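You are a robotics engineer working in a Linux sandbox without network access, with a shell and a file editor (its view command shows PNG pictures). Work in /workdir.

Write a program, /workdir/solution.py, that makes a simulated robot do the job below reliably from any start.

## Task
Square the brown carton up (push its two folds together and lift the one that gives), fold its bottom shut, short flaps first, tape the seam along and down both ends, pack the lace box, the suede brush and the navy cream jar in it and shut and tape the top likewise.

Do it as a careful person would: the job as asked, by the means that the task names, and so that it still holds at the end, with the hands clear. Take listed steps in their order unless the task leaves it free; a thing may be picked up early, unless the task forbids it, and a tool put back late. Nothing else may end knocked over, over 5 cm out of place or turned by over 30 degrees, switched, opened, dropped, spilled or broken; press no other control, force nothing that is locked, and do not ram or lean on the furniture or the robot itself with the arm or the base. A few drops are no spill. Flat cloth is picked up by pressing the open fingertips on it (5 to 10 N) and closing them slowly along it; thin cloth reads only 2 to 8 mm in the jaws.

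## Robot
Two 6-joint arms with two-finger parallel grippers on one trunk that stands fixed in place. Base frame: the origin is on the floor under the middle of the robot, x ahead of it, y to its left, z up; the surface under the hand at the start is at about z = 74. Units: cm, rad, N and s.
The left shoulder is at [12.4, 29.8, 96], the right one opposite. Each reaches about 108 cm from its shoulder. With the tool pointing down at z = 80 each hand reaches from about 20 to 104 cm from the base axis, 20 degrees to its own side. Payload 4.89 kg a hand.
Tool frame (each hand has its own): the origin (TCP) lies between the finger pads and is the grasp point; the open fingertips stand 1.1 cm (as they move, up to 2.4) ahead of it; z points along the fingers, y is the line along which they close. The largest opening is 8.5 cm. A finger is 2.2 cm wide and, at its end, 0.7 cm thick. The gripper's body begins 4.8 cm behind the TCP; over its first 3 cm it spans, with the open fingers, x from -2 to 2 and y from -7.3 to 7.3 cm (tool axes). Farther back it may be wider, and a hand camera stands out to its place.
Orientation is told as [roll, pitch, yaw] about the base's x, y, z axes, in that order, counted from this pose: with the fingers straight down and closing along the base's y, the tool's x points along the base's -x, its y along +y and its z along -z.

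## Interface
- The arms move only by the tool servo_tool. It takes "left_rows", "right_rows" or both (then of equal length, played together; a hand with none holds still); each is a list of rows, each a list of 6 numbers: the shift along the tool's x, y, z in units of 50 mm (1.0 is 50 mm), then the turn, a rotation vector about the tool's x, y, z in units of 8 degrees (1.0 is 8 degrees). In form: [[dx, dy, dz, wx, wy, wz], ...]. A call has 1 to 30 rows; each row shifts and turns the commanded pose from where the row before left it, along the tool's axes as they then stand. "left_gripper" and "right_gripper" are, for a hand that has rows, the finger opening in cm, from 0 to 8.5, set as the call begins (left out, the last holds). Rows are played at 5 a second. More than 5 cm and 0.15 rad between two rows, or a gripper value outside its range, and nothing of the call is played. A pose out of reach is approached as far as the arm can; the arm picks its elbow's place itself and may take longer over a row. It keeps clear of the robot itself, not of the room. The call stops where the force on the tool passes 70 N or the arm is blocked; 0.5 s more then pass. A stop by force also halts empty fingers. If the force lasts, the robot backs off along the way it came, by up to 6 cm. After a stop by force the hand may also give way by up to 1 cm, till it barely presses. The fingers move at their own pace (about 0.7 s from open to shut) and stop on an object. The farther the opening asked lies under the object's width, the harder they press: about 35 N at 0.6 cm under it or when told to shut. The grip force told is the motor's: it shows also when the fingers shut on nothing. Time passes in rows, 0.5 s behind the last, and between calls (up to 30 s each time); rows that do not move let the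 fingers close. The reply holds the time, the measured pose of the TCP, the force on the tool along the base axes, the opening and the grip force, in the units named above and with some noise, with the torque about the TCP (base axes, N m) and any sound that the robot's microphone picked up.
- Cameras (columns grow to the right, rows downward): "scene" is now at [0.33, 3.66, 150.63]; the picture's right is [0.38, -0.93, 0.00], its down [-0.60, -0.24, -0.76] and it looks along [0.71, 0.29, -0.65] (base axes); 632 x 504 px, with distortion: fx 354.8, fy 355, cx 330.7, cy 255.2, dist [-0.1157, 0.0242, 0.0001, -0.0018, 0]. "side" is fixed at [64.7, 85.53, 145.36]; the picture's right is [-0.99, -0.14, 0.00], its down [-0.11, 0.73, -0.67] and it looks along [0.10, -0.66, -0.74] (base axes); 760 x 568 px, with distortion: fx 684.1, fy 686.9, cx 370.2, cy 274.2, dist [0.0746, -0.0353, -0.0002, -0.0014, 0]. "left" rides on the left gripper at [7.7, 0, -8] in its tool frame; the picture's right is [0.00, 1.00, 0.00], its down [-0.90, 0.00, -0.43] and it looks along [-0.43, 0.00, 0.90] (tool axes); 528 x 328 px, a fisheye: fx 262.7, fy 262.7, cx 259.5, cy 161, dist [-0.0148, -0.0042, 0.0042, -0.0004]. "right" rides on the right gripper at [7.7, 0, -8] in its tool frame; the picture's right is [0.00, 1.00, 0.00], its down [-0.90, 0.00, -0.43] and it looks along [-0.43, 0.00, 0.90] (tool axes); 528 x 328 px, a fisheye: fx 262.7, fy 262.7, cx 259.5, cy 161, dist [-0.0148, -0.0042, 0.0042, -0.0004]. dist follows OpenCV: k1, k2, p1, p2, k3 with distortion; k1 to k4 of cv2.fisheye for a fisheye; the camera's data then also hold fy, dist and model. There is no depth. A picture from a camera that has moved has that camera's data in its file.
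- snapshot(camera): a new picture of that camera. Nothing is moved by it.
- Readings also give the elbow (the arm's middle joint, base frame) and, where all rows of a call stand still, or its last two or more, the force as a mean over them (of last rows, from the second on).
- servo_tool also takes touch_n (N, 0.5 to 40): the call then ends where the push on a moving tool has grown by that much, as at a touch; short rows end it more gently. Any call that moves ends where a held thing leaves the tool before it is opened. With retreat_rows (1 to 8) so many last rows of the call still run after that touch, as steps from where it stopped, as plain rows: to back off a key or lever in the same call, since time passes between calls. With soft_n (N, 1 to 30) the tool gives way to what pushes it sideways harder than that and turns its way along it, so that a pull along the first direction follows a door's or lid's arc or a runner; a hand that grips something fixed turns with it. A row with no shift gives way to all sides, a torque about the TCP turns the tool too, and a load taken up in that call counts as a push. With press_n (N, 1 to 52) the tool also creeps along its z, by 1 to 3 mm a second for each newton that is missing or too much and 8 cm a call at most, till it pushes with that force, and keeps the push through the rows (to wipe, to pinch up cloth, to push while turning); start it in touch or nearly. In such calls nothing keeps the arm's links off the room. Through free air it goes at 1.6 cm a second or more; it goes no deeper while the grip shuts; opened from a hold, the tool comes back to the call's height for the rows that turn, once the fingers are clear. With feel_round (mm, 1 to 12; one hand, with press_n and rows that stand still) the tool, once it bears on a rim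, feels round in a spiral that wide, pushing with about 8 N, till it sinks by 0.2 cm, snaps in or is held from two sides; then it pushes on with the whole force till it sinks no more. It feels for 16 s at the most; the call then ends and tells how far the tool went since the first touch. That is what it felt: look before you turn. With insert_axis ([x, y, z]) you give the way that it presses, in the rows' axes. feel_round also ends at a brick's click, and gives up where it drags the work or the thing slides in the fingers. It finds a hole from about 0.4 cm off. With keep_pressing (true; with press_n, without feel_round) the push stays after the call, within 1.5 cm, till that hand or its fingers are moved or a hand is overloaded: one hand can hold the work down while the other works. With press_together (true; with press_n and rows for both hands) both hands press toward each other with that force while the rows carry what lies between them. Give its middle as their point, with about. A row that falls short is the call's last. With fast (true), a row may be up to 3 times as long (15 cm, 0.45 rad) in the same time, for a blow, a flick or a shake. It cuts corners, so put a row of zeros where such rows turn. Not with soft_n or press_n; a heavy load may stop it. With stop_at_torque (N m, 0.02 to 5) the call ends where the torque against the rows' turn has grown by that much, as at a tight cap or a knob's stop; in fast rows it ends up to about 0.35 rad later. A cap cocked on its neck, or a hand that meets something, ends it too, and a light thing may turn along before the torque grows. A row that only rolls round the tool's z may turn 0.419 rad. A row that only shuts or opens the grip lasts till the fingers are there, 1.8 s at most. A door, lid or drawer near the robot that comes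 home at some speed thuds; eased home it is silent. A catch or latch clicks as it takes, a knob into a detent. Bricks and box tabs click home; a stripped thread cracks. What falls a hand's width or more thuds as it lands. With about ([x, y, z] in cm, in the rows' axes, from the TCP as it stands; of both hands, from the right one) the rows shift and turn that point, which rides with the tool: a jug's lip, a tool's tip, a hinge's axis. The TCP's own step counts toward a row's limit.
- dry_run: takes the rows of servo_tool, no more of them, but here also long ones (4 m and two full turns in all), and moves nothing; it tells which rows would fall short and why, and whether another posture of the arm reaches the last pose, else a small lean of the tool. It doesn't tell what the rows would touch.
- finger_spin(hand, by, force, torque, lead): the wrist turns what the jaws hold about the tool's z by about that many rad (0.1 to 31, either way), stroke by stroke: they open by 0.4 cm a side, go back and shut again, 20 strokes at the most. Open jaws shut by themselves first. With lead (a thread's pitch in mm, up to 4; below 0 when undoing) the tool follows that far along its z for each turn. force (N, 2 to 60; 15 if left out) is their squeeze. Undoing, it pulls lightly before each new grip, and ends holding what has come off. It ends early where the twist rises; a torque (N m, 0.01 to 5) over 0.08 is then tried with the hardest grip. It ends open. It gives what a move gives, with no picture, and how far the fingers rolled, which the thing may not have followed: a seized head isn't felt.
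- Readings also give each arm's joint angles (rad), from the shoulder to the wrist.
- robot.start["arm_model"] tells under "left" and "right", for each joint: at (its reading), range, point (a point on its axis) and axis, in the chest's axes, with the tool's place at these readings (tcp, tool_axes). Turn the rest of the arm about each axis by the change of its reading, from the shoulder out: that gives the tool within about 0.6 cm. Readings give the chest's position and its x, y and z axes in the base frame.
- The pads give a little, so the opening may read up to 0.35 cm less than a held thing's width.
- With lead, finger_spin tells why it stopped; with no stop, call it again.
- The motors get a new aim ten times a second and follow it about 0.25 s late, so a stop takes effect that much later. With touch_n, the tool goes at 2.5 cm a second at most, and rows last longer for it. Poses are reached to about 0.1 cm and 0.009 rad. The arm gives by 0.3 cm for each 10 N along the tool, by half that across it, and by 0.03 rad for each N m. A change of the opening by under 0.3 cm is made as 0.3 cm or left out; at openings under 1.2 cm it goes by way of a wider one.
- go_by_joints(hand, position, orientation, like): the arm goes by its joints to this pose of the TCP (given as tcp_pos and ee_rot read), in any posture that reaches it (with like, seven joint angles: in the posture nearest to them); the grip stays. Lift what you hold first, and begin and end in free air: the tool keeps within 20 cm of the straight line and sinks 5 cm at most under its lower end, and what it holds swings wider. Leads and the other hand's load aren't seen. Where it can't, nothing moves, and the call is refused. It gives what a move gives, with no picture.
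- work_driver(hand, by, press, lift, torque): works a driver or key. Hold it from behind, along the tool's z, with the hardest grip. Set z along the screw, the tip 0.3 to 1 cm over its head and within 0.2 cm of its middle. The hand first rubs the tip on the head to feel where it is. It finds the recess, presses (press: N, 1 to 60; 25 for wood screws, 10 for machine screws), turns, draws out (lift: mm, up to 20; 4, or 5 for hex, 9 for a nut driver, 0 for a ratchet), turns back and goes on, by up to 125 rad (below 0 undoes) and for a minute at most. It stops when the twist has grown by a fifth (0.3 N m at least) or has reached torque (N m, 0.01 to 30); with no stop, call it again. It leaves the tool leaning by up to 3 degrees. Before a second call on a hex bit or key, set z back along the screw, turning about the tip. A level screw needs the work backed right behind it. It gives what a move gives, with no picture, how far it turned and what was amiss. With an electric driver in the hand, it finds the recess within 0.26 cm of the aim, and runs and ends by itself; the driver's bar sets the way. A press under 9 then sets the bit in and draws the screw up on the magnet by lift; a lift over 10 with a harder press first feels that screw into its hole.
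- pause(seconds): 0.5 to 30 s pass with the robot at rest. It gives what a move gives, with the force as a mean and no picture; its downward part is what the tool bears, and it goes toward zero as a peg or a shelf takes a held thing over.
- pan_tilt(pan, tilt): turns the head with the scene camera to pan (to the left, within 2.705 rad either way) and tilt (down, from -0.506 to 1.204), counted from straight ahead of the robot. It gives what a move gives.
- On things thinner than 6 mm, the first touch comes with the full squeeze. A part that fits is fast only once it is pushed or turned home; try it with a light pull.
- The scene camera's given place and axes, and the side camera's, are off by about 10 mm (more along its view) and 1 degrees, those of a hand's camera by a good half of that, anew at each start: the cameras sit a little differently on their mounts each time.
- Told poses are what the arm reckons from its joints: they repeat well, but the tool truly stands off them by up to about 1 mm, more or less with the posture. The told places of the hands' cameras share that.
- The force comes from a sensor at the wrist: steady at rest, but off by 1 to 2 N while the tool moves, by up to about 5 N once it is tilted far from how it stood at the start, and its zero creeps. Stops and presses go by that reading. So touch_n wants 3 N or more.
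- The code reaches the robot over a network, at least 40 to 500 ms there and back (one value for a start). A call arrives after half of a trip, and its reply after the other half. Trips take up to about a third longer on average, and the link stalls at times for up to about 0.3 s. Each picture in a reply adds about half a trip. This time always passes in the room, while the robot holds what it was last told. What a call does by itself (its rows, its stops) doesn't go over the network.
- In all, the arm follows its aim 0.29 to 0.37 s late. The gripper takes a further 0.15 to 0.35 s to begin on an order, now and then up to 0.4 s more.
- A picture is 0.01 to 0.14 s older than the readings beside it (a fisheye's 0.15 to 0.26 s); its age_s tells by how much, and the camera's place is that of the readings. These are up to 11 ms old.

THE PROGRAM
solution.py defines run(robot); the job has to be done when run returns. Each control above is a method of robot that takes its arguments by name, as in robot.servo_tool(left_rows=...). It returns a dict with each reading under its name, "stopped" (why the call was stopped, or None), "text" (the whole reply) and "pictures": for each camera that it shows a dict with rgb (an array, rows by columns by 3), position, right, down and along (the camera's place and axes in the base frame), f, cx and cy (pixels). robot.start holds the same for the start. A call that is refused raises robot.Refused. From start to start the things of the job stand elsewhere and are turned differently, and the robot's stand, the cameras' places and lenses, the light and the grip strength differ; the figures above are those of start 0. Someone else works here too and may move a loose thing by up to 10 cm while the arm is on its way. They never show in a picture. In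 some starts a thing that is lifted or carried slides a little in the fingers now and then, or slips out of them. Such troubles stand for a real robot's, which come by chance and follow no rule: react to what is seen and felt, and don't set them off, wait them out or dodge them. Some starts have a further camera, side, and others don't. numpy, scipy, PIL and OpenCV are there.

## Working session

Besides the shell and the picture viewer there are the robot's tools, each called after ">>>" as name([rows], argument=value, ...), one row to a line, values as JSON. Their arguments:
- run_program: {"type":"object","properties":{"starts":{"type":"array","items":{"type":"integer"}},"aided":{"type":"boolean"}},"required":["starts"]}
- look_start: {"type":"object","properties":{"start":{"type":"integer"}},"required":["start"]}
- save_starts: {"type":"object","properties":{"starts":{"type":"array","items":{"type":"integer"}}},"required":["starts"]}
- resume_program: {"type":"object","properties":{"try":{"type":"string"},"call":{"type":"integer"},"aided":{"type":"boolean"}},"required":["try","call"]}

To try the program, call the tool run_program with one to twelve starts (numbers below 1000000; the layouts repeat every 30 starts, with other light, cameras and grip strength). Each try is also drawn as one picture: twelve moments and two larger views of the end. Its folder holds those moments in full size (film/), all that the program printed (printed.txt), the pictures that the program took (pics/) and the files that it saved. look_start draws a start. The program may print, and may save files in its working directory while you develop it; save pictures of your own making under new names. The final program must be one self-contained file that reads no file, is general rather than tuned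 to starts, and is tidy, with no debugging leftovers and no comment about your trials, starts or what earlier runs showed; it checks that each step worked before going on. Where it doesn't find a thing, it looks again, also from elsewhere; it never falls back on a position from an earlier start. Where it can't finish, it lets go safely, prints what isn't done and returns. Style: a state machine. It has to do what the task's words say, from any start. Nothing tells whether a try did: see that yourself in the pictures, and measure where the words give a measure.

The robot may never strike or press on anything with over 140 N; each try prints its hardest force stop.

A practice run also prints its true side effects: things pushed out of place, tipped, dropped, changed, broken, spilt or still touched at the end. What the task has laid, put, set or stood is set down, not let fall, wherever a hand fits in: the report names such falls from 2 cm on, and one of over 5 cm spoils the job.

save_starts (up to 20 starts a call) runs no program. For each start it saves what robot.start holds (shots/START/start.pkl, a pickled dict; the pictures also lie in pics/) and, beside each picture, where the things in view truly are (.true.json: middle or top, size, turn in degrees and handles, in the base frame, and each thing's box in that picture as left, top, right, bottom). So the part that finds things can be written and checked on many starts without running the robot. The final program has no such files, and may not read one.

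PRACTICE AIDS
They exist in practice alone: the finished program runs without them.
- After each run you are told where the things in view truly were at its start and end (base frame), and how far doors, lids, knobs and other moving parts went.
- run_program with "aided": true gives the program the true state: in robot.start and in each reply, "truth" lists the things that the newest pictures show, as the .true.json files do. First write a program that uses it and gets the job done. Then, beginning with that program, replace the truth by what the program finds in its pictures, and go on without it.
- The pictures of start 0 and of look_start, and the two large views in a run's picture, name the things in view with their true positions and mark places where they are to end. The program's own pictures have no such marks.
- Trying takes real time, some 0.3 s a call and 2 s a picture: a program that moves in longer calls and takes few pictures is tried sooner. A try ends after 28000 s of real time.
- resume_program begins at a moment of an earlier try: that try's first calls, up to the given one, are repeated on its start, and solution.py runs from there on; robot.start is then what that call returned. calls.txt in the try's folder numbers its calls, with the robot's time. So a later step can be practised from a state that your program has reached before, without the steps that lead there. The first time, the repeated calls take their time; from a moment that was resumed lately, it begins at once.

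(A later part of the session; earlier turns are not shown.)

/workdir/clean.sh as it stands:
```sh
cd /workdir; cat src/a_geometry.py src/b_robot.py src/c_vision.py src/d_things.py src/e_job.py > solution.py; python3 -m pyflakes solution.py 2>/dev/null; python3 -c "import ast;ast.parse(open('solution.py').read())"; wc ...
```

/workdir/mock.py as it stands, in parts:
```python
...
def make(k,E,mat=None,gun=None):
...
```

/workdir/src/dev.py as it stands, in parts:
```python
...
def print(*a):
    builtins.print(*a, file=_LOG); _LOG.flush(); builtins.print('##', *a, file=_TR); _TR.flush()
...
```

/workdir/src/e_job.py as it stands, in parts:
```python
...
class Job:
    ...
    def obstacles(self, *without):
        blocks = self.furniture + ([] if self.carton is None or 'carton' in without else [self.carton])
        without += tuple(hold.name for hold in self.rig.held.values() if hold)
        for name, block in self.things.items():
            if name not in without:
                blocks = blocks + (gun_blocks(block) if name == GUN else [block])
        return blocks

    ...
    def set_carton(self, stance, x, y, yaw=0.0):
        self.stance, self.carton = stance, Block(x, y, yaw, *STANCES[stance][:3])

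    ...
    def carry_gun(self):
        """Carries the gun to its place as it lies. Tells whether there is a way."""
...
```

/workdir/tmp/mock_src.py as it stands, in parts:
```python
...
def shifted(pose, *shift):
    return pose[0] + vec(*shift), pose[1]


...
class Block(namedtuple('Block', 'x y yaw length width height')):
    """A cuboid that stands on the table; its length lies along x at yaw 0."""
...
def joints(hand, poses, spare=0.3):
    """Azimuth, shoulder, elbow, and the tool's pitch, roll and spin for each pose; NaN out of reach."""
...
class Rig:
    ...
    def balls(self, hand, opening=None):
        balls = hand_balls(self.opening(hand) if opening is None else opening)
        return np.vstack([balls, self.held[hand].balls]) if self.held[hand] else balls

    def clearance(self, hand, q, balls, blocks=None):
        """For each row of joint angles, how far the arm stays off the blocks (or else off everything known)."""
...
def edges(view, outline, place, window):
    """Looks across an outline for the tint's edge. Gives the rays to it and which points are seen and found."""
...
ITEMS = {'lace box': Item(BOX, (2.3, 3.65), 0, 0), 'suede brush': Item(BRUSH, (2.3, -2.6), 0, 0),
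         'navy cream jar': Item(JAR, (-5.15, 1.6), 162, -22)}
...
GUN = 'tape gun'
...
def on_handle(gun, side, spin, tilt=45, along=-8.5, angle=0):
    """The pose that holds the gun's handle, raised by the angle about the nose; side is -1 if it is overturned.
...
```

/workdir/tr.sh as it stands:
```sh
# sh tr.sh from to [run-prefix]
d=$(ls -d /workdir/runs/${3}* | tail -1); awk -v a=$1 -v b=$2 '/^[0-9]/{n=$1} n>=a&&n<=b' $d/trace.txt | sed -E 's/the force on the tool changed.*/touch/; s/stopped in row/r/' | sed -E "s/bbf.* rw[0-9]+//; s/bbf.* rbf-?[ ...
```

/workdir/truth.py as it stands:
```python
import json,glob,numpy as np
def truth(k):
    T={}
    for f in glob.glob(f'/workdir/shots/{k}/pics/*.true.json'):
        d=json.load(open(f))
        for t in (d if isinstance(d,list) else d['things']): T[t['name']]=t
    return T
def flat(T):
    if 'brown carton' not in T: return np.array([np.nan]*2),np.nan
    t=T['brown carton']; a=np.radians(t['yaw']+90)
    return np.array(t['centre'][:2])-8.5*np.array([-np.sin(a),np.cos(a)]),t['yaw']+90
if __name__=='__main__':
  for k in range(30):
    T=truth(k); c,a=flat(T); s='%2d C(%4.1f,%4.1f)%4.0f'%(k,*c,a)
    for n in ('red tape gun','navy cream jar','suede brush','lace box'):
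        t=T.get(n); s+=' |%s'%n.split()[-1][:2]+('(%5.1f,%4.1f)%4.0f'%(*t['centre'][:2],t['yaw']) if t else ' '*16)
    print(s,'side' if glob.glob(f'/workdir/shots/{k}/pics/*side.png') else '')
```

>>> run_program(starts=[31,34,35,36,41,42,43,44], aided=true)

```text
start 31: the program ran to its end; ended at 967 s after 333 calls; force stops 0; side effects: tape gun on the floor; picture: runs/058_start31/film.png
truly, at the start (base frame, cm): brown carton middle [82.3, 36.0, 74.2], turned -90.0 degrees; lace box middle [98.7, -0.7, 75.4], turned 54.0 degrees; brown carton inside top [77.9, 36.0, 82.8], turned -90.0 degrees; suede brush middle [83.8, 0.2, 76.0], turned -24.0 degrees; navy cream jar middle [72.3, 1.3, 76.1], turned -90.0 degrees; brown carton left bottom flap middle [73.3, 39.5, 74.9], turned to 0.0 degrees (shut 90.0, open 0.0); brown carton front bottom flap middle [72.9, 36.0, 74.2], turned to 0.0 degrees (shut 90.0, open 0.0); brown carton left wall middle [82.3, 39.5, 74.9], turned to 2.0 degrees (shut 90.0, open 0.0); brown carton right bottom flap middle [73.3, 15.5, 74.5], turned to -0.0 degrees (shut 90.0, open 0.0); brown carton back bottom flap middle [72.9, 19.0, 75.2], turned to 0.0 degrees (shut 90.0, open 0.0)
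truly, at the end (base frame, cm): brown carton middle [62.8, 25.7, 87.6], turned -87.0 degrees; lace box middle [72.4, -3.8, 75.4], turned 30.0 degrees; brown carton inside top [71.4, 26.2, 92.1], turned -87.0 degrees; suede brush middle [83.8, 0.2, 76.0], turned -24.0 degrees; navy cream jar middle [90.2, 8.0, 76.1], turned -60.0 degrees; brown carton left wall middle [70.8, 38.0, 87.6], turned to 87.7 degrees (shut 90.0, open 0.0); brown carton left bottom flap middle [70.8, 33.8, 91.7], turned to 98.1 degrees (shut 90.0, open 0.0); brown carton front bottom flap middle [66.1, 25.9, 95.4], turned to 51.2 degrees (shut 90.0, open 0.0); brown carton left top flap middle [70.8, 38.0, 78.6], turned to 0.0 degrees (shut 90.0, open 0.0); brown carton back bottom flap middle [76.6, 25.8, 95.3], turned to 53.6 degrees (shut 90.0, open 0.0); brown carton front top flap middle [62.9, 25.7, 78.2], turned to 1.9 degrees (shut 90.0, open 0.0); brown cream jar middle [72.4, -48.6, 76.9], turned 0.0 degrees
truly, parts that move: brown carton left bottom flap turns from 90 (shut) to 0 (open) degrees: 0 at the start, 0 to 167.7 on the way, 98.1 at the end; brown carton front bottom flap turns from 90 (shut) to 0 (open) degrees: 0 at the start, -1.5 to 86.9 on the way, 51.2 at the end; brown carton left wall turns from 90 (shut) to 0 (open) degrees: 2 at the start, 2 to 135 on the way, 87.7 at the end; brown carton right bottom flap turns from 90 (shut) to 0 (open) degrees: -0 at the start, -0 to 163.5 on the way, 95.8 at the end; brown carton back bottom flap turns from 90 (shut) to 0 (open) degrees: 0 at the start, -1.5 to 90.6 on the way, 53.6 at the end; brown carton back wall turns from 90 (shut) to 0 (open) degrees: 178 at the start, 45 to 178 on the way, 92.3 at the end; brown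 carton back top flap turns from 90 (shut) to 0 (open) degrees: 0 at the start, 0 to 3.7 on the way, 0.8 at the end; brown carton front top flap turns from 90 (shut) to 0 (open) degrees: 0 at the start, -1.4 to 1.9 on the way, 1.9 at the end

start 34: the program ran to its end; ended at 1244 s after 347 calls; force stops 0; side effects: none; picture: runs/058_start34/film.png
truly, at the start (base frame, cm): lace box middle [99.0, 9.0, 75.3], turned -53.0 degrees; brown carton inside top [71.5, 32.5, 82.8], turned -89.0 degrees; suede brush middle [82.1, 1.3, 76.0], turned -9.0 degrees; navy cream jar middle [69.9, -0.4, 76.1], turned 156.0 degrees; brown carton left bottom flap middle [66.9, 35.9, 74.9], turned to 0.0 degrees (shut 90.0, open 0.0); brown carton front bottom flap middle [66.6, 32.4, 74.2], turned to 0.0 degrees (shut 90.0, open 0.0); brown carton right bottom flap middle [67.4, 11.9, 74.5], turned to -0.0 degrees (shut 90.0, open 0.0); brown carton left wall middle [75.9, 36.1, 74.9], turned to 2.0 degrees (shut 90.0, open 0.0); brown carton back bottom flap middle [66.9, 15.4, 75.2], turned to 0.0 degrees (shut 90.0, open 0.0); brown carton right wall middle [76.4, 12.1, 74.5], turned to 2.0 degrees (shut 90.0, open 0.0); polishing cloth middle [86.1, -20.9, 76.1], its own corners [[80.2, -13.9, 74.2], [78.0, -23.5, 74.2], [93.2, -21.1, 74.2], [91.5, -9.6, 74.3]], 30% lying open; brown carton back wall middle [76.3, 15.6, 75.2], turned to 178.0 degrees (shut 90.0, open 0.0); brown carton right top flap middle [85.4, 12.3, 74.5], turned to -0.0 degrees (shut 90.0, open 0.0); brown carton left top flap middle [84.9, 36.3, 74.9], turned to 0.0 degrees (shut 90.0, open 0.0); brown carton back top flap middle [85.7, 15.8, 75.2], turned to 0.0 degrees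 (shut 90.0, open 0.0); brown carton front top flap middle [85.3, 32.8, 74.2], turned to 0.0 degrees (shut 90.0, open 0.0)
truly, at the end (base frame, cm): brown carton middle [60.5, 24.1, 87.2], turned -83.0 degrees; lace box middle [90.1, 12.1, 75.3], turned -90.0 degrees; brown carton inside top [69.0, 25.2, 91.9], turned -83.0 degrees; suede brush middle [81.9, 0.6, 76.0], turned -1.0 degrees; navy cream jar middle [69.9, -0.4, 76.1], turned 156.0 degrees; brown carton left wall middle [67.7, 36.9, 87.4], turned to 87.7 degrees (shut 90.0, open 0.0); brown carton left bottom flap middle [67.9, 32.7, 91.4], turned to 99.2 degrees (shut 90.0, open 0.0); brown carton front bottom flap middle [63.7, 24.5, 95.0], turned to 51.8 degrees (shut 90.0, open 0.0); brown carton left top flap middle [68.0, 36.9, 78.4], turned to 0.0 degrees (shut 90.0, open 0.0); brown carton back bottom flap middle [74.1, 25.2, 95.2], turned to 53.6 degrees (shut 90.0, open 0.0); brown carton front top flap middle [60.9, 24.1, 77.8], turned to 1.4 degrees (shut 90.0, open 0.0); brown cream jar middle [72.4, -48.6, 76.9], turned 0.0 degrees; red tape gun middle [69.0, -12.8, 77.1], turned -5.0 degrees
truly, parts that move: brown carton left bottom flap turns from 90 (shut) to 0 (open) degrees: 0 at the start, 0 to 167.1 on the way, 99.2 at the end; brown carton front bottom flap turns from 90 (shut) to 0 (open) degrees: 0 at the start, -1.5 to 87.9 on the way, 51.8 at the end; brown carton right bottom flap turns from 90 (shut) to 0 (open) degrees: -0 at the start, -0 to 163.7 on the way, 97.3 at the end; brown carton left wall turns from 90 (shut) to 0 (open) degrees: 2 at the start, 2 to 135 on the way, 87.7 at the end; brown carton back bottom flap turns from 90 (shut) to 0 (open) degrees: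 0 at the start, -1.5 to 90.6 on the way, 53.6 at the end; brown carton right wall turns from 90 (shut) to 0 (open) degrees: 2 at the start, 2 to 135 on the way, 87.7 at the end; brown carton back wall turns from 90 (shut) to 0 (open) degrees: 178 at the start, 45 to 178 on the way, 92.3 at the end; brown carton right top flap turns from 90 (shut) to 0 (open) degrees: -0 at the start, -0.7 to 0.2 on the way, 0.2 at the end

start 35: the program ran to its end; ended at 1299 s after 450 calls; force stops 0; side effects: none; picture: runs/058_start35/film.png
truly, at the start (base frame, cm): lace box middle [100.8, 3.9, 75.3], turned 35.0 degrees; brown carton inside top [72.8, 33.4, 82.8], turned -62.0 degrees; suede brush middle [89.1, 6.2, 76.0], turned 18.0 degrees; navy cream jar middle [72.8, -0.7, 76.1], turned -126.0 degrees; brown carton left bottom flap middle [67.1, 34.4, 74.9], turned to 0.0 degrees (shut 90.0, open 0.0); brown carton left wall middle [75.1, 38.6, 74.9], turned to 2.0 degrees (shut 90.0, open 0.0); brown carton front bottom flap middle [68.4, 31.1, 74.2], turned to 0.0 degrees (shut 90.0, open 0.0); brown carton left top flap middle [83.1, 42.8, 74.9], turned to 0.0 degrees (shut 90.0, open 0.0); brown carton front top flap middle [85.1, 39.9, 74.2], turned to 0.0 degrees (shut 90.0, open 0.0); brown carton right bottom flap middle [78.3, 13.2, 74.5], turned to -0.0 degrees (shut 90.0, open 0.0); brown carton back bottom flap middle [76.3, 16.1, 75.2], turned to 0.0 degrees (shut 90.0, open 0.0); polishing cloth middle [86.1, -20.9, 76.1], its own corners [[80.2, -13.9, 74.2], [78.0, -23.5, 74.2], [93.2, -21.1, 74.2], [91.5, -9.6, 74.3]], 30% lying open; red tape gun middle [88.6, 59.5, 76.9], turned 13.0 degrees; brown carton back wall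 middle [84.6, 20.5, 75.2], turned to 178.0 degrees (shut 90.0, open 0.0)
truly, at the end (base frame, cm): brown carton middle [60.4, 25.0, 87.2], turned -81.0 degrees; lace box middle [91.6, 16.5, 75.3], turned 26.0 degrees; brown carton inside top [68.8, 26.4, 91.9], turned -81.0 degrees; suede brush middle [88.6, 8.3, 76.0], turned 50.0 degrees; navy cream jar middle [72.0, -8.4, 76.2], turned -83.0 degrees; brown carton left wall middle [67.0, 38.5, 87.4], turned to 90.2 degrees (shut 90.0, open 0.0); brown carton left bottom flap middle [67.5, 34.3, 91.4], turned to 98.3 degrees (shut 90.0, open 0.0); brown carton front bottom flap middle [64.5, 25.7, 92.3], turned to 90.5 degrees (shut 90.0, open 0.0); brown carton left top flap middle [67.3, 38.4, 78.4], turned to 0.6 degrees (shut 90.0, open 0.0); brown carton back bottom flap middle [73.1, 27.2, 92.6], turned to 90.4 degrees (shut 90.0, open 0.0); brown carton front top flap middle [60.6, 25.0, 77.8], turned to -0.2 degrees (shut 90.0, open 0.0); brown cream jar middle [72.4, -48.6, 76.9], turned 0.0 degrees; brown carton right bottom flap middle [70.0, 18.6, 91.7], turned to 96.2 degrees (shut 90.0, open 0.0); brown carton back wall middle [77.5, 27.9, 87.7], turned to 89.8 degrees (shut 90.0, open 0.0)
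truly, parts that move: brown carton left bottom flap turns from 90 (shut) to 0 (open) degrees: 0 at the start, 0 to 167.3 on the way, 98.3 at the end; brown carton left wall turns from 90 (shut) to 0 (open) degrees: 2 at the start, 2 to 135 on the way, 90.2 at the end; brown carton front bottom flap turns from 90 (shut) to 0 (open) degrees: 0 at the start, -1.5 to 90.5 on the way, 90.5 at the end; brown carton left top flap turns from 90 (shut) to 0 (open) degrees: 0 at the start, -0.6 to 1.9 on the way, 0.6 at the end; brown carton front top flap turns from 90 (shut) to 0 (open) degrees: 0 at the start, -1.8 to 1.8 on the way, -0.2 at the end; brown carton right bottom flap turns from 90 (shut) to 0 (open) degrees: -0 at the start, -0 to 164.1 on the way, 96.2 at the end; brown carton back bottom flap turns from 90 (shut) to 0 (open) degrees: 0 at the start, -1.5 to 90.7 on the way, 90.4 at the end; brown carton back wall turns from 90 (shut) to 0 (open) degrees: 178 at the start, 45 to 178 on the way, 89.8 at the end

start 36: the program ran to its end; ended at 730 s after 261 calls; force stops 0; side effects: tape gun on the floor; picture: runs/058_start36/film.png
truly, at the start (base frame, cm): brown carton middle [77.3, 36.0, 74.2], turned -90.0 degrees; lace box middle [93.6, 0.6, 75.4], turned 112.0 degrees; brown carton inside top [72.9, 36.0, 82.8], turned -90.0 degrees; suede brush middle [79.8, 2.4, 76.0], turned 34.0 degrees; navy cream jar middle [63.6, -1.4, 76.1], turned -18.0 degrees; brown carton left bottom flap middle [68.3, 39.5, 74.9], turned to 0.0 degrees (shut 90.0, open 0.0); brown carton front bottom flap middle [67.9, 36.0, 74.2], turned to 0.0 degrees (shut 90.0, open 0.0); brown carton left wall middle [77.3, 39.5, 74.9], turned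 to 2.0 degrees (shut 90.0, open 0.0); brown carton back bottom flap middle [67.9, 19.0, 75.2], turned to 0.0 degrees (shut 90.0, open 0.0); polishing cloth middle [81.1, -20.9, 76.1], its own corners [[75.2, -13.9, 74.2], [73.0, -23.5, 74.2], [88.2, -21.1, 74.2], [86.5, -9.6, 74.3]], 30% lying open; red tape gun middle [82.2, 57.4, 76.9], turned 10.0 degrees; brown carton right bottom flap middle [68.3, 15.5, 74.5], turned to -0.0 degrees (shut 90.0, open 0.0); brown carton left top flap middle [86.3, 39.5, 74.9], turned to 0.0 degrees (shut 90.0, open 0.0); brown carton front top flap middle [86.7, 36.0, 74.2], turned to 0.0 degrees (shut 90.0, open 0.0); brown carton back wall middle [77.3, 19.0, 75.2], turned to 178.0 degrees (shut 90.0, open 0.0)
truly, at the end (base frame, cm): brown carton middle [58.2, 27.8, 87.6], turned -84.0 degrees; lace box middle [88.4, 10.0, 75.3], turned 120.0 degrees; brown carton inside top [66.8, 28.7, 92.1], turned -84.0 degrees; suede brush middle [79.8, 2.4, 76.0], turned 34.0 degrees; navy cream jar middle [63.6, -1.4, 76.1], turned -18.0 degrees; brown carton left bottom flap middle [65.9, 36.2, 91.8], turned to 97.1 degrees (shut 90.0, open 0.0); brown carton left wall middle [65.6, 40.5, 87.6], turned to 87.7 degrees (shut 90.0, open 0.0); brown carton front bottom flap middle [61.6, 28.2, 95.3], turned to 52.7 degrees (shut 90.0, open 0.0); brown carton left top flap middle [65.6, 40.5, 78.7], turned to 0.0 degrees (shut 90.0, open 0.0); brown carton back bottom flap middle [72.0, 28.6, 95.3], turned to 53.5 degrees (shut 90.0, open 0.0); brown carton front top flap middle [58.3, 27.9, 78.3], turned to 1.6 degrees (shut 90.0, open 0.0); brown cream jar middle [67.4, -48.6, 76.9], turned 0.0 degrees; brown carton right bottom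 flap middle [67.8, 20.5, 91.8], turned to 97.0 degrees (shut 90.0, open 0.0); brown carton back wall middle [75.5, 28.9, 87.6], turned to 92.3 degrees (shut 90.0, open 0.0); black cream jar middle [75.2, -48.6, 76.9], turned 0.0 degrees
truly, parts that move: brown carton left bottom flap turns from 90 (shut) to 0 (open) degrees: 0 at the start, 0 to 165.7 on the way, 97.1 at the end; brown carton front bottom flap turns from 90 (shut) to 0 (open) degrees: 0 at the start, -1.5 to 89.2 on the way, 52.7 at the end; brown carton left wall turns from 90 (shut) to 0 (open) degrees: 2 at the start, 2 to 135 on the way, 87.7 at the end; brown carton back bottom flap turns from 90 (shut) to 0 (open) degrees: 0 at the start, -1 to 90.4 on the way, 53.5 at the end; brown carton right bottom flap turns from 90 (shut) to 0 (open) degrees: -0 at the start, -0 to 163.9 on the way, 97 at the end; brown carton left top flap turns from 90 (shut) to 0 (open) degrees: 0 at the start, 0 to 0 on the way, 0 at the end; brown carton front top flap turns from 90 (shut) to 0 (open) degrees: 0 at the start, -1.6 to 1.6 on the way, 1.6 at the end; brown carton back wall turns from 90 (shut) to 0 (open) degrees: 178 at the start, 45 to 178 on the way, 92.3 at the end

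start 41: the program ran to its end; ended at 768 s after 264 calls; force stops 0; side effects: tape gun on the floor; picture: runs/058_start41/film.png
truly, at the start (base frame, cm): brown carton middle [80.9, 38.4, 74.2], turned -92.0 degrees; lace box middle [98.2, 5.4, 75.4], turned -124.0 degrees; brown carton inside top [76.5, 38.6, 82.8], turned -92.0 degrees; suede brush middle [85.7, 2.2, 76.1], turned -70.0 degrees; navy cream jar middle [73.8, 6.8, 76.1], turned 59.0 degrees; polishing cloth middle [81.1, -15.9, 76.1], its own corners [[75.2, -8.9, 74.2], [73.0, -18.5, 74.2], [88.2, -16.1, 74.2], [86.5, -4.6, 74.3]], 30% lying open; brown carton left bottom flap middle [72.1, 42.3, 74.9], turned to 0.0 degrees (shut 90.0, open 0.0); brown carton front bottom flap middle [71.6, 38.8, 74.2], turned to 0.0 degrees (shut 90.0, open 0.0); brown carton back bottom flap middle [70.9, 21.8, 75.2], turned to 0.0 degrees (shut 90.0, open 0.0); brown carton right bottom flap middle [71.2, 18.3, 74.5], turned to -0.0 degrees (shut 90.0, open 0.0); brown carton left wall middle [81.1, 41.9, 74.9], turned to 2.0 degrees (shut 90.0, open 0.0); brown cream jar middle [67.4, -43.6, 76.9], turned 0.0 degrees
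truly, at the end (base frame, cm): brown carton middle [57.6, 30.4, 87.6], turned -86.0 degrees; lace box middle [91.4, 11.3, 75.3], turned -118.0 degrees; brown carton inside top [66.2, 31.0, 92.1], turned -86.0 degrees; suede brush middle [85.7, 2.2, 76.1], turned -70.0 degrees; navy cream jar middle [75.2, 8.1, 76.1], turned 60.0 degrees; brown carton left bottom flap middle [65.5, 38.6, 91.6], turned to 99.3 degrees (shut 90.0, open 0.0); brown carton front bottom flap middle [60.9, 30.6, 95.4], turned to 51.0 degrees (shut 90.0, open 0.0); brown carton left wall middle [65.4, 42.8, 87.6], turned to 87.7 degrees (shut 90.0, open 0.0); brown carton left top flap middle [65.4, 42.8, 78.6], turned to 0.0 degrees (shut 90.0, open 0.0); brown carton back bottom flap middle [71.5, 30.8, 95.3], turned to 53.6 degrees (shut 90.0, open 0.0); brown carton front top flap middle [57.8, 30.4, 78.2], turned to 1.8 degrees (shut 90.0, open 0.0); brown cream jar middle [67.4, -43.6, 76.9], turned 0.0 degrees; brown carton right bottom flap middle [67.0, 22.8, 91.8], turned to 97.6 degrees (shut 90.0, open 0.0); brown carton back wall middle [75.0, 31.0, 87.7], turned to 92.3 degrees (shut 90.0, open 0.0); black cream jar middle [75.2, -43.6, 76.9], turned 0.0 degrees; shine brush middle [71.2, -51.3, 76.8], turned 0.0 degrees
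truly, parts that move: brown carton left bottom flap turns from 90 (shut) to 0 (open) degrees: 0 at the start, 0 to 167.9 on the way, 99.3 at the end; brown carton front bottom flap turns from 90 (shut) to 0 (open) degrees: 0 at the start, -1.5 to 86.5 on the way, 51 at the end; brown carton back bottom flap turns from 90 (shut) to 0 (open) degrees: 0 at the start, -1.4 to 90.6 on the way, 53.6 at the end; brown carton right bottom flap turns from 90 (shut) to 0 (open) degrees: -0 at the start, -0 to 165.4 on the way, 97.6 at the end; brown carton left wall turns from 90 (shut) to 0 (open) degrees: 2 at the start, 2 to 135 on the way, 87.7 at the end; brown carton back wall turns from 90 (shut) to 0 (open) degrees: 178 at the start, 45 to 178 on the way, 92.3 at the end; brown carton back top flap turns from 90 (shut) to 0 (open) degrees: 0 at the start, 0 to 3.2 on the way, 0.6 at the end; brown carton front top flap turns from 90 (shut) to 0 (open) degrees: 0 at the start, -1.8 to 1.8 on the way, 1.8 at the end

start 42: the program ran to its end; ended at 1081 s after 328 calls; force stops 0; side effects: tape gun on the floor; picture: runs/058_start42/film.png
truly, at the start (base frame, cm): brown carton middle [77.3, 38.6, 74.2], turned -86.0 degrees; lace box middle [100.0, 8.8, 75.3], turned 103.0 degrees; brown carton inside top [72.8, 38.3, 82.8], turned -86.0 degrees; suede brush middle [79.4, 6.7, 76.0], turned -17.0 degrees; navy cream jar middle [68.6, 3.9, 76.1], turned 85.0 degrees; brown carton left bottom flap middle [68.0, 41.5, 74.9], turned to 0.0 degrees (shut 90.0, open 0.0); brown carton front bottom flap middle [67.9, 37.9, 74.2], turned to 0.0 degrees (shut 90.0, open 0.0); brown carton right bottom flap middle [69.8, 17.5, 74.5], turned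 to -0.0 degrees (shut 90.0, open 0.0); brown carton back bottom flap middle [69.2, 21.0, 75.2], turned to 0.0 degrees (shut 90.0, open 0.0); brown carton left wall middle [77.0, 42.1, 74.9], turned to 2.0 degrees (shut 90.0, open 0.0); polishing cloth middle [86.1, -15.9, 76.1], its own corners [[80.2, -8.9, 74.2], [78.0, -18.5, 74.2], [93.2, -16.1, 74.2], [91.5, -4.6, 74.3]], 30% lying open
truly, at the end (base frame, cm): brown carton middle [60.2, 24.1, 87.2], turned -84.0 degrees; lace box middle [91.6, 14.0, 75.3], turned -180.0 degrees; brown carton inside top [68.7, 25.0, 91.9], turned -84.0 degrees; suede brush middle [70.0, 2.2, 76.1], turned -2.0 degrees; navy cream jar middle [90.1, 2.2, 76.2], turned -137.0 degrees; brown carton left wall middle [67.6, 36.8, 87.4], turned to 87.7 degrees (shut 90.0, open 0.0); brown carton left bottom flap middle [67.7, 32.6, 91.5], turned to 97.8 degrees (shut 90.0, open 0.0); brown carton front bottom flap middle [63.3, 24.5, 95.0], turned to 51.3 degrees (shut 90.0, open 0.0); brown carton left top flap middle [67.8, 36.8, 78.4], turned to -0.1 degrees (shut 90.0, open 0.0); brown carton back bottom flap middle [73.9, 25.0, 95.2], turned to 53.6 degrees (shut 90.0, open 0.0); brown cream jar middle [72.4, -43.6, 76.9], turned 0.0 degrees; brown carton front top flap middle [60.6, 24.1, 77.8], turned to 1.3 degrees (shut 90.0, open 0.0); brown carton right bottom flap middle [69.8, 16.9, 91.6], turned to 97.6 degrees (shut 90.0, open 0.0)
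truly, parts that move: brown carton left bottom flap turns from 90 (shut) to 0 (open) degrees: 0 at the start, 0 to 165.7 on the way, 97.8 at the end; brown carton front bottom flap turns from 90 (shut) to 0 (open) degrees: 0 at the start, -1.5 to 87.1 on the way, 51.3 at the end; brown carton right bottom flap turns from 90 (shut) to 0 (open) degrees: -0 at the start, -0 to 164.3 on the way, 97.6 at the end; brown carton back bottom flap turns from 90 (shut) to 0 (open) degrees: 0 at the start, -1.5 to 90.6 on the way, 53.6 at the end; brown carton left wall turns from 90 (shut) to 0 (open) degrees: 2 at the start, 2 to 135 on the way, 87.7 at the end; brown carton back wall turns from 90 (shut) to 0 (open) degrees: 178 at the start, 45 to 178 on the way, 92.3 at the end; brown carton back top flap turns from 90 (shut) to 0 (open) degrees: 0 at the start, -0.2 to 3.3 on the way, 0.3 at the end; brown carton front top flap turns from 90 (shut) to 0 (open) degrees: 0 at the start, -1.6 to 1.8 on the way, 1.3 at the end

start 43: the program ran to its end; ended at 735 s after 261 calls; force stops 0; side effects: tape gun on the floor; picture: runs/058_start43/film.png
truly, at the start (base frame, cm): brown carton middle [72.3, 44.8, 74.2], turned -90.0 degrees; lace box middle [95.5, 10.6, 75.3], turned -173.0 degrees; brown carton inside top [67.8, 44.8, 82.8], turned -90.0 degrees; suede brush middle [85.9, 10.2, 76.1], turned -99.0 degrees; navy cream jar middle [65.9, 11.1, 76.1], turned -55.0 degrees; brown carton left bottom flap middle [63.3, 48.3, 74.9], turned to 0.0 degrees (shut 90.0, open 0.0); brown carton front bottom flap middle [62.9, 44.8, 74.2], turned to 0.0 degrees (shut 90.0, open 0.0); brown carton left wall middle [72.3, 48.3, 74.9], turned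 to 2.0 degrees (shut 90.0, open 0.0); brown carton right bottom flap middle [63.3, 24.3, 74.5], turned to -0.0 degrees (shut 90.0, open 0.0); polishing cloth middle [81.1, -10.9, 76.1], its own corners [[75.2, -3.9, 74.2], [73.0, -13.5, 74.2], [88.2, -11.1, 74.2], [86.5, 0.4, 74.3]], 30% lying open; brown carton back bottom flap middle [62.9, 27.8, 75.2], turned to 0.0 degrees (shut 90.0, open 0.0); brown carton back wall middle [72.3, 27.8, 75.2], turned to 178.0 degrees (shut 90.0, open 0.0); brown carton left top flap middle [81.3, 48.3, 74.9], turned to 0.0 degrees (shut 90.0, open 0.0); brown carton front top flap middle [81.7, 44.8, 74.2], turned to 0.0 degrees (shut 90.0, open 0.0)
truly, at the end (base frame, cm): brown carton middle [57.7, 30.4, 87.6], turned -86.0 degrees; lace box middle [86.6, 22.1, 75.3], turned 150.0 degrees; suede brush middle [85.9, 10.2, 76.1], turned -99.0 degrees; navy cream jar middle [74.2, 6.6, 76.2], turned -50.0 degrees; brown carton left bottom flap middle [65.7, 38.6, 91.7], turned to 97.8 degrees (shut 90.0, open 0.0); brown carton front bottom flap middle [61.1, 30.6, 95.4], turned to 51.8 degrees (shut 90.0, open 0.0); brown carton left wall middle [65.6, 42.8, 87.6], turned to 87.7 degrees (shut 90.0, open 0.0); brown carton left top flap middle [65.6, 42.8, 78.6], turned to 0.0 degrees (shut 90.0, open 0.0); brown carton back bottom flap middle [71.6, 30.7, 95.3], turned to 53.5 degrees (shut 90.0, open 0.0); brown cream jar middle [67.4, -38.6, 76.9], turned 0.0 degrees; brown carton front top flap middle [57.9, 30.4, 78.2], turned to 1.7 degrees (shut 90.0, open 0.0); brown carton right bottom flap middle [67.1, 22.8, 91.9], turned to 96.2 degrees (shut 90.0, open 0.0); brown carton back wall middle [75.1, 31.0, 87.7],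 turned to 92.3 degrees (shut 90.0, open 0.0); shine brush middle [71.2, -46.3, 76.8], turned 0.0 degrees; black cream jar middle [75.2, -38.6, 76.9], turned 0.0 degrees; brown carton right wall middle [67.3, 18.5, 87.7], turned to 87.7 degrees (shut 90.0, open 0.0)
truly, parts that move: brown carton left bottom flap turns from 90 (shut) to 0 (open) degrees: 0 at the start, 0 to 167.5 on the way, 97.8 at the end; brown carton front bottom flap turns from 90 (shut) to 0 (open) degrees: 0 at the start, -1.5 to 87.9 on the way, 51.8 at the end; brown carton left wall turns from 90 (shut) to 0 (open) degrees: 2 at the start, 2 to 135 on the way, 87.7 at the end; brown carton right bottom flap turns from 90 (shut) to 0 (open) degrees: -0 at the start, -0 to 163.7 on the way, 96.2 at the end; brown carton back bottom flap turns from 90 (shut) to 0 (open) degrees: 0 at the start, -1.4 to 90.5 on the way, 53.5 at the end; brown carton back wall turns from 90 (shut) to 0 (open) degrees: 178 at the start, 45 to 178 on the way, 92.3 at the end; brown carton left top flap turns from 90 (shut) to 0 (open) degrees: 0 at the start, 0 to 0 on the way, 0 at the end; brown carton front top flap turns from 90 (shut) to 0 (open) degrees: 0 at the start, -1.8 to 1.7 on the way, 1.7 at the end

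start 44: the program ran to its end; ended at 986 s after 322 calls; force stops 0; side effects: tape gun on the floor; picture: runs/058_start44/film.png
truly, at the start (base frame, cm): brown carton middle [71.0, 41.3, 74.2], turned -88.0 degrees; lace box middle [93.3, 17.9, 75.3], turned -83.0 degrees; brown carton inside top [66.6, 41.1, 82.8], turned -88.0 degrees; suede brush middle [80.5, 6.8, 76.0], turned 52.0 degrees; navy cream jar middle [64.4, 8.8, 76.1], turned -64.0 degrees; brown carton left bottom flap middle [61.9, 44.5, 74.9], turned to 0.0 degrees (shut 90.0, open 0.0); brown carton right bottom flap middle [62.8, 20.5, 74.5], turned to -0.0 degrees (shut 90.0, open 0.0); brown carton front bottom flap middle [61.7, 40.9, 74.2], turned to 0.0 degrees (shut 90.0, open 0.0); brown carton back bottom flap middle [62.3, 24.0, 75.2], turned to 0.0 degrees (shut 90.0, open 0.0); brown carton back wall middle [71.6, 24.3, 75.2], turned to 178.0 degrees (shut 90.0, open 0.0); brown carton left wall middle [70.9, 44.8, 74.9], turned to 2.0 degrees (shut 90.0, open 0.0); polishing cloth middle [81.1, -15.9, 76.1], its own corners [[75.2, -8.9, 74.2], [73.0, -18.5, 74.2], [88.2, -16.1, 74.2], [86.5, -4.6, 74.3]], 30% lying open; brown carton back top flap middle [81.0, 24.6, 75.2], turned to 0.0 degrees (shut 90.0, open 0.0)
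truly, at the end (base frame, cm): brown carton middle [55.8, 28.0, 87.2], turned -80.0 degrees; lace box middle [93.3, 17.9, 75.3], turned -83.0 degrees; brown carton inside top [64.3, 29.4, 91.9], turned -80.0 degrees; suede brush middle [80.5, 6.8, 76.0], turned 52.0 degrees; navy cream jar middle [65.7, 4.3, 76.1], turned -21.0 degrees; brown carton left bottom flap middle [62.9, 36.8, 91.5], turned to 98.2 degrees (shut 90.0, open 0.0); brown carton left wall middle [62.4, 41.1, 87.4], turned to 87.7 degrees (shut 90.0, open 0.0); brown carton front bottom flap middle [58.9, 28.5, 95.0], turned to 51.7 degrees (shut 90.0, open 0.0); brown carton left top flap middle [62.7, 41.1, 78.4], turned to 0.1 degrees (shut 90.0, open 0.0); brown carton back bottom flap middle [69.4, 29.6, 95.2], turned to 53.7 degrees (shut 90.0, open 0.0); brown cream jar middle [67.4, -43.6, 76.9], turned 0.0 degrees; brown carton front top flap middle [56.2, 28.0, 77.8], turned to 1.4 degrees (shut 90.0, open 0.0); brown carton back wall middle [73.1, 30.2, 87.7], turned to 92.3 degrees (shut 90.0, open 0.0); brown carton right bottom flap middle [65.8, 21.3, 91.6], turned to 98.0 degrees (shut 90.0, open 0.0); black cream jar middle [75.2, -43.6, 76.9], turned 0.0 degrees; shine brush middle [71.2, -51.3, 76.8], turned 0.0 degrees
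truly, parts that move: brown carton left bottom flap turns from 90 (shut) to 0 (open) degrees: 0 at the start, 0 to 166.4 on the way, 98.2 at the end; brown carton right bottom flap turns from 90 (shut) to 0 (open) degrees: -0 at the start, -0 to 165.1 on the way, 98 at the end; brown carton front bottom flap turns from 90 (shut) to 0 (open) degrees: 0 at the start, -1.5 to 87.4 on the way, 51.7 at the end; brown carton back bottom flap turns from 90 (shut) to 0 (open) degrees: 0 at the start, -1.5 to 90.7 on the way, 53.7 at the end; brown carton back wall turns from 90 (shut) to 0 (open) degrees: 178 at the start, 45 to 178 on the way, 92.3 at the end; brown carton left wall turns from 90 (shut) to 0 (open) degrees: 2 at the start, 2 to 135 on the way, 87.7 at the end; brown carton back top flap turns from 90 (shut) to 0 (open) degrees: 0 at the start, -0.2 to 3.8 on the way, 0.6 at the end; brown carton front top flap turns from 90 (shut) to 0 (open) degrees: 0 at the start, -1.8 to 1.7 on the way, 1.4 at the end
```

```bash
cd /workdir; for d in runs/058_*; do echo "== $d"; grep -vE '^\[' $d/log.txt | grep -v "slipped out" | sed -E 's/Not done.*/ND/; s/ o 0.0 \[\]//' | uniq -c | cut -c5-90 | head -24 | tr '\n' '|'; echo; done
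```

```text
== runs/058_start31
  1 DROP 152 row 10 (79.4,54.2,88.2) o 0.0 [([88.5, 45.4, 78.6], 10.0, 90)]|  1    gun (88.6,45.2,9.7) 1|  1    gun (87.6,50.9,28.7) 1|  1    gun (84.3,55.0,49.2) 1|  1    gun (80.3,58.3,66.1) 1|  1    gun (75.5,59.7,86.0) 1|  1    gun (82.4,57.6,60.2) 1|  1    gun (77.9,60.6,77.1) 1|  1    gun (75.0,62.2,87.9) 1|  1    gun (84.5,63.4,102.9) 1|  1    gun (79.2,62.4,105.8) 1|  6 return_gun: the tape gun is not found|  1 ND|
== runs/058_start34
  1 DROP 121 row 42 (80.5,59.5,117.1)|  1    gun (86.9,42.3,133.9) 1|  1    gun (90.5,49.3,146.5) 1|  1    gun (86.4,66.4,39.1) -1|  1    gun (93.7,59.5,12.4) -1|  1    gun (69.6,59.7,0.3) 1|  1    gun (94.1,59.3,11.0) 1|  1 DROP 232 row 74 (80.1,9.7,121.2)|  1    gun (86.2,-15.8,154.8) -1|  1    gun (87.8,-24.4,50.1) 1|  1    gun (79.8,-18.5,65.4) -1|  1    gun (68.6,-12.1,-1.8) 1|  1 return_gun: the left hand finds no clear way to [86. 56. 87.]|  1    gun (68.6,-12.4,-3.2) 1|  1 return_gun: the left hand finds no clear way to [86. 56. 87.]|  1    gun (68.7,-12.5,-4.2) 1|  1 return_gun: the left hand finds no clear way to [86. 56. 87.]|  1    gun (68.8,-12.6,-5.3) 1|  1 return_gun: the left hand finds no clear way to [86. 56. 87.]|  1 ND|
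== runs/058_start35
  1 DROP 131 row 101 (76.4,5.5,107.7)|  1    gun (92.2,-9.7,71.2) 1|  1    gun (73.5,-5.1,277.2) 1|  1    gun (82.5,-0.8,314.7) -1|  1    gun (70.3,-11.9,-1.0) 1|  1    gun (88.7,59.4,12.0) 1|  1 DROP 226 row 90 (73.7,2.4,107.6)|  1    gun (82.8,-0.0,130.9) 1|  1    gun (79.9,-16.2,332.5) 1|  1    gun (88.5,59.5,12.7) 1|  1 DROP 312 row 66 (77.8,18.4,122.8)|  1    gun (77.2,-1.3,148.1) -1|  1    gun (65.8,-14.5,349.4) 1|  1    gun (88.3,59.5,12.3) 1|
== runs/058_start36
  1 DROP 120 row 10 (74.4,55.1,89.0) o 0.0 [([82.1, 54.7, 78.6], 39.0, 90)]|  1    gun (82.8,55.1,38.4) 1|  1    gun (79.1,58.9,55.4) 1|  1    gun (74.5,60.8,74.8) 1|  6 return_gun: the tape gun is not found|  1 ND|
== runs/058_start41
  1 DROP 141 row 84 (71.0,6.5,107.6)|  6 return_gun: the tape gun is not found|  1 ND|
== runs/058_start42
  1 DROP 152 row 85 (78.1,2.5,116.6) o 0.0 [([85.3, -10.1, 77.3], 56.0, 4)]|  1    gun (85.2,-10.0,55.1) 1|  1    gun (67.9,-9.4,0.7) 1|  1    gun (88.2,62.8,9.7) 1|  1 DROP 215 row 32 (75.2,55.2,112.6)|  1    gun (72.5,66.5,292.9) 1|  5 return_gun: the tape gun is not found|  1 ND|
== runs/058_start43
  1 DROP 138 row 80 (73.3,6.6,116.5)|  6 return_gun: the tape gun is not found|  1 ND|
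== runs/058_start44
  1 DROP 123 row 86 (72.6,6.8,107.7) o 0.0 [([74.3, -6.2, 79.4], 96.0, 90)]|  1    gun (74.2,-5.6,95.8) 1|  1    gun (63.5,-8.1,125.6) -1|  1    gun (62.9,-9.0,-1.6) 1|  1    gun (85.1,66.2,15.8) 1|  1 DROP 198 row 43 (71.2,60.7,116.6)|  6 return_gun: the tape gun is not found|  1 ND|
```

```bash
cd /workdir && f(){ sh tr.sh $1 $2 $3 260 | sed -E 's/(box|brush|jar|inside)\([^ ]*//g; s/ o[0-9]\.[0-9]//; s/return_gun:[0-9]+>//' | grep -vE "look|press|feel|park|\[" | cut -c1-130; }; f 215 240 058_start42 | head -24; echo; f 120 175 058_start36 | head -40
```

```text
215 tape:1447>T>servo:1837 PIC scene     
## tape: the tape gun has slipped out of the fingers
217 t691 release_flaps:1380>servo:1829 9 R(63.2,19.0,102.2) F(1.5,2.0,-2.2) 
221  PIC left      gun(72.4,66.4,76.9)-67/0
223  PIC left      gun(72.4,66.4,76.9)-67/0
##    gun (72.5,66.5,292.9) 1
224 t719 take_handle:1525>T>servo:1829 7 L(66.1,77.5,84.9) F(0.0,-0.2,2.1) 
225 t724 swing_gun:1565>take_handle:1526>servo:1829 17 L(65.9,77.3,76.9) F(0.2,-0.1,2.2) 
226 t726 take_handle:1528>grip:255>servo:1829 1 L(65.9,77.3,76.9) F(-0.5,0.1,3.2) 
227 t729 swing_gun:1566>servo:1829 30 L(66.0,77.3,104.8) F(0.6,0.2,1.9) STOP r 15 (left hand): the held thing left the tool; the c
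## return_gun: the tape gun has slipped out of the fingers
230  PIC left -0 0     
232  PIC left -0 0     
234  PIC left -0 0     
236  PIC left -0 0     
238  PIC left -0 0     
240  PIC left -0 0     

120 tape:1447>T>servo:1837 PIC scene -0      gun(82.1,54.7,78.6)39/90
## tape: the tape gun has slipped out of the fingers
123 t326 release_flaps:1380>servo:1829 9 R(61.6,22.4,102.1) F(-0.3,0.9,0.9) 
126  PIC left -0      gun(82.1,54.7,78.6)39/90
##    gun (82.8,55.1,38.4) 1
127 t344 topple_gun:1583>T>servo:1829 19 L(89.9,52.3,90.6) F(0.0,-0.4,0.0) 
128 t349 topple_gun:1584>servo:1829 22 L(83.7,60.1,90.6) F(-0.2,-0.2,0.2) 
131  PIC left -0      gun(78.4,58.5,78.6)58/90
##    gun (79.1,58.9,55.4) 1
132 t362 topple_gun:1583>T>servo:1829 14 L(86.6,58.2,90.5) F(-0.3,-0.4,0.1) 
133 t368 topple_gun:1584>servo:1829 22 L(78.5,63.8,90.6) F(-0.2,-0.2,-0.2) 
136  PIC left -0      gun(74.3,60.7,78.6)75/90
138  PIC left -0      gun(74.3,60.7,78.6)75/90
##    gun (74.5,60.8,74.8) 1
139 t386 topple_gun:1583>T>servo:1829 19 L(81.8,62.4,90.5) F(0.0,-0.1,0.8) 
140 t391 topple_gun:1584>servo:1829 22 L(72.2,65.0,90.5) F(-0.1,-0.2,-0.1)  heard: thud, thud
143  PIC left -0     
145  PIC left -0     
147  PIC left -0     
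149  PIC left -0     
151  PIC left -0     
153  PIC left -0     
155  PIC left -0     
157  PIC left -0     
160  PIC right -0     
## return_gun: the tape gun is not found
163  PIC left -0     
165  PIC left -0     
167  PIC left -0     
169  PIC left -0     
171  PIC left -0     
173  PIC left -0     
175  PIC left -0     
```

```bash
cd /workdir && sh clean.sh >/dev/null && grep -n "return_gun" runs/058_start34/log.txt | sed -n '9,12p' | cut -c1-100; cat > tmp/mg2.py <<'EOF'
import sys; sys.argv=['x']; __name__='m'
exec(open('/workdir/mock.py').read())
ES=pickle.load(open('/workdir/tmp/edges.pkl','rb'))
import glob
f=sorted(glob.glob('runs/058_start34/job_*.pkl'),key=lambda s:int(s.split('_')[-1][:-4]))[-3]
state,d,aim,load,last=pickle.load(open(f,'rb'))
print(f,state,d['carton'],aim['right'][0])
k=4;E,mat=ES[k]
m,job=make(k,E,mat); job.set_carton('bottom shut',*d['carton'][1][:3]); job.carton=job.carton._replace(height=24.7)
for n in ITEMS: job.things[n]=Block(*d['things'][n][1])
job.gun_home=Block(*d['gun_home'][1]); job.things[GUN]=Block(68.6,-12.2,-2,*FALLEN_GUN[0].size); job.lies[GUN]=FALLEN_GUN[0]
job.fallen.add(GUN)
try: job.carry_gun()
except Trouble as e: print(e)
rig=job.rig
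p=rig.aim['left']; g=shifted(on_handle(job.gun_home,1,0),0,0,10)
for back,up in ((6,24),(3,18),(10,20)):
  a=joints('left',[shifted(p,-back,0,up)])[0]; b=joints('left',[shifted(g,-back,0,up)])[0]
  q=np.linspace(a,b,15); print(rig.clearance('left',q,rig.balls('left')))
  print([round(rig.clearance('left',q,rig.balls('left'),[blk]).min(),1) for blk in job.obstacles()])
  s=joints('left',[p])[0]; e=joints('left',[g])[0]
  print(rig.clearance('left',np.linspace(s,a,8),rig.balls('left')), rig.clearance('left',np.linspace(b,e,8),rig.balls('left')))
EOF
python3 tmp/mg2.py | sed 's/np.float64//g'
```

```text
37:return_gun: the tape gun has slipped out of the fingers
38:[263 t883 cpu89] return_gun bottom shut (72.0,26.7,7.1) bbf54 btf0 bw92 fbf52 ftf1 lbf99 ltf0 lw8
40:[287 t980 cpu117] return_gun bottom shut (72.0,26.7,7.1) bbf54 btf0 bw92 fbf52 ftf1 lbf99 ltf0 lw
42:[299 t1029 cpu122] return_gun bottom shut (72.0,26.7,7.1) bbf54 btf0 bw92 fbf52 ftf1 lbf99 ltf0 l
runs/058_start34/job_322.pkl return_gun ('Block', ((71.9916901596612), (26.73346012848572), (7.10649979096833), 17.6, 24.6, 24.7)) [ 46.  -32.  106.1]
the left hand finds no clear way to [86. 56. 87.]
[ 4.2  9.1 14.5 12.6  9.7  7.7  6.9  4.8  3.2  2.   1.4  1.4  1.7  2.5  5.6]
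[(1.4), (15.6), (27.9), (29.5), (24.2), (22.1), (7.6), (28.9), (27.9), (28.7)]
[5.6 6.4 5.6 5.7 5.6 4.4 3.8 4.2] [5.6 3.8 3.4 3.3 3.3 3.2 3.  2.8]
[ 5.2 10.6 13.4  9.6  5.7  3.   2.9  1.9  0.2 -1.2 -2.2 -2.7 -2.8 -2.5  2.8]
[(-2.8), (10.5), (22.2), (25.6), (23.9), (19.3), (2.8), (23.3), (22.5), (23.1)]
[5.6 6.8 6.1 5.8 6.  6.1 5.9 5.2] [2.8 2.9 3.  3.  3.  3.  2.9 2.8]
[ 3.4  7.3 12.4  9.7  6.1  3.3  3.1  3.2  4.   4.6  4.   3.6  3.7  4.2  7. ]
[(3.6), (15.6), (23.7), (26.8), (24.4), (21.1), (3.1), (24.2), (23.3), (24.3)]
[5.6 6.8 6.3 6.3 5.2 3.8 3.3 3.4] [7.  5.7 4.7 4.  3.5 3.2 3.  2.8]
```

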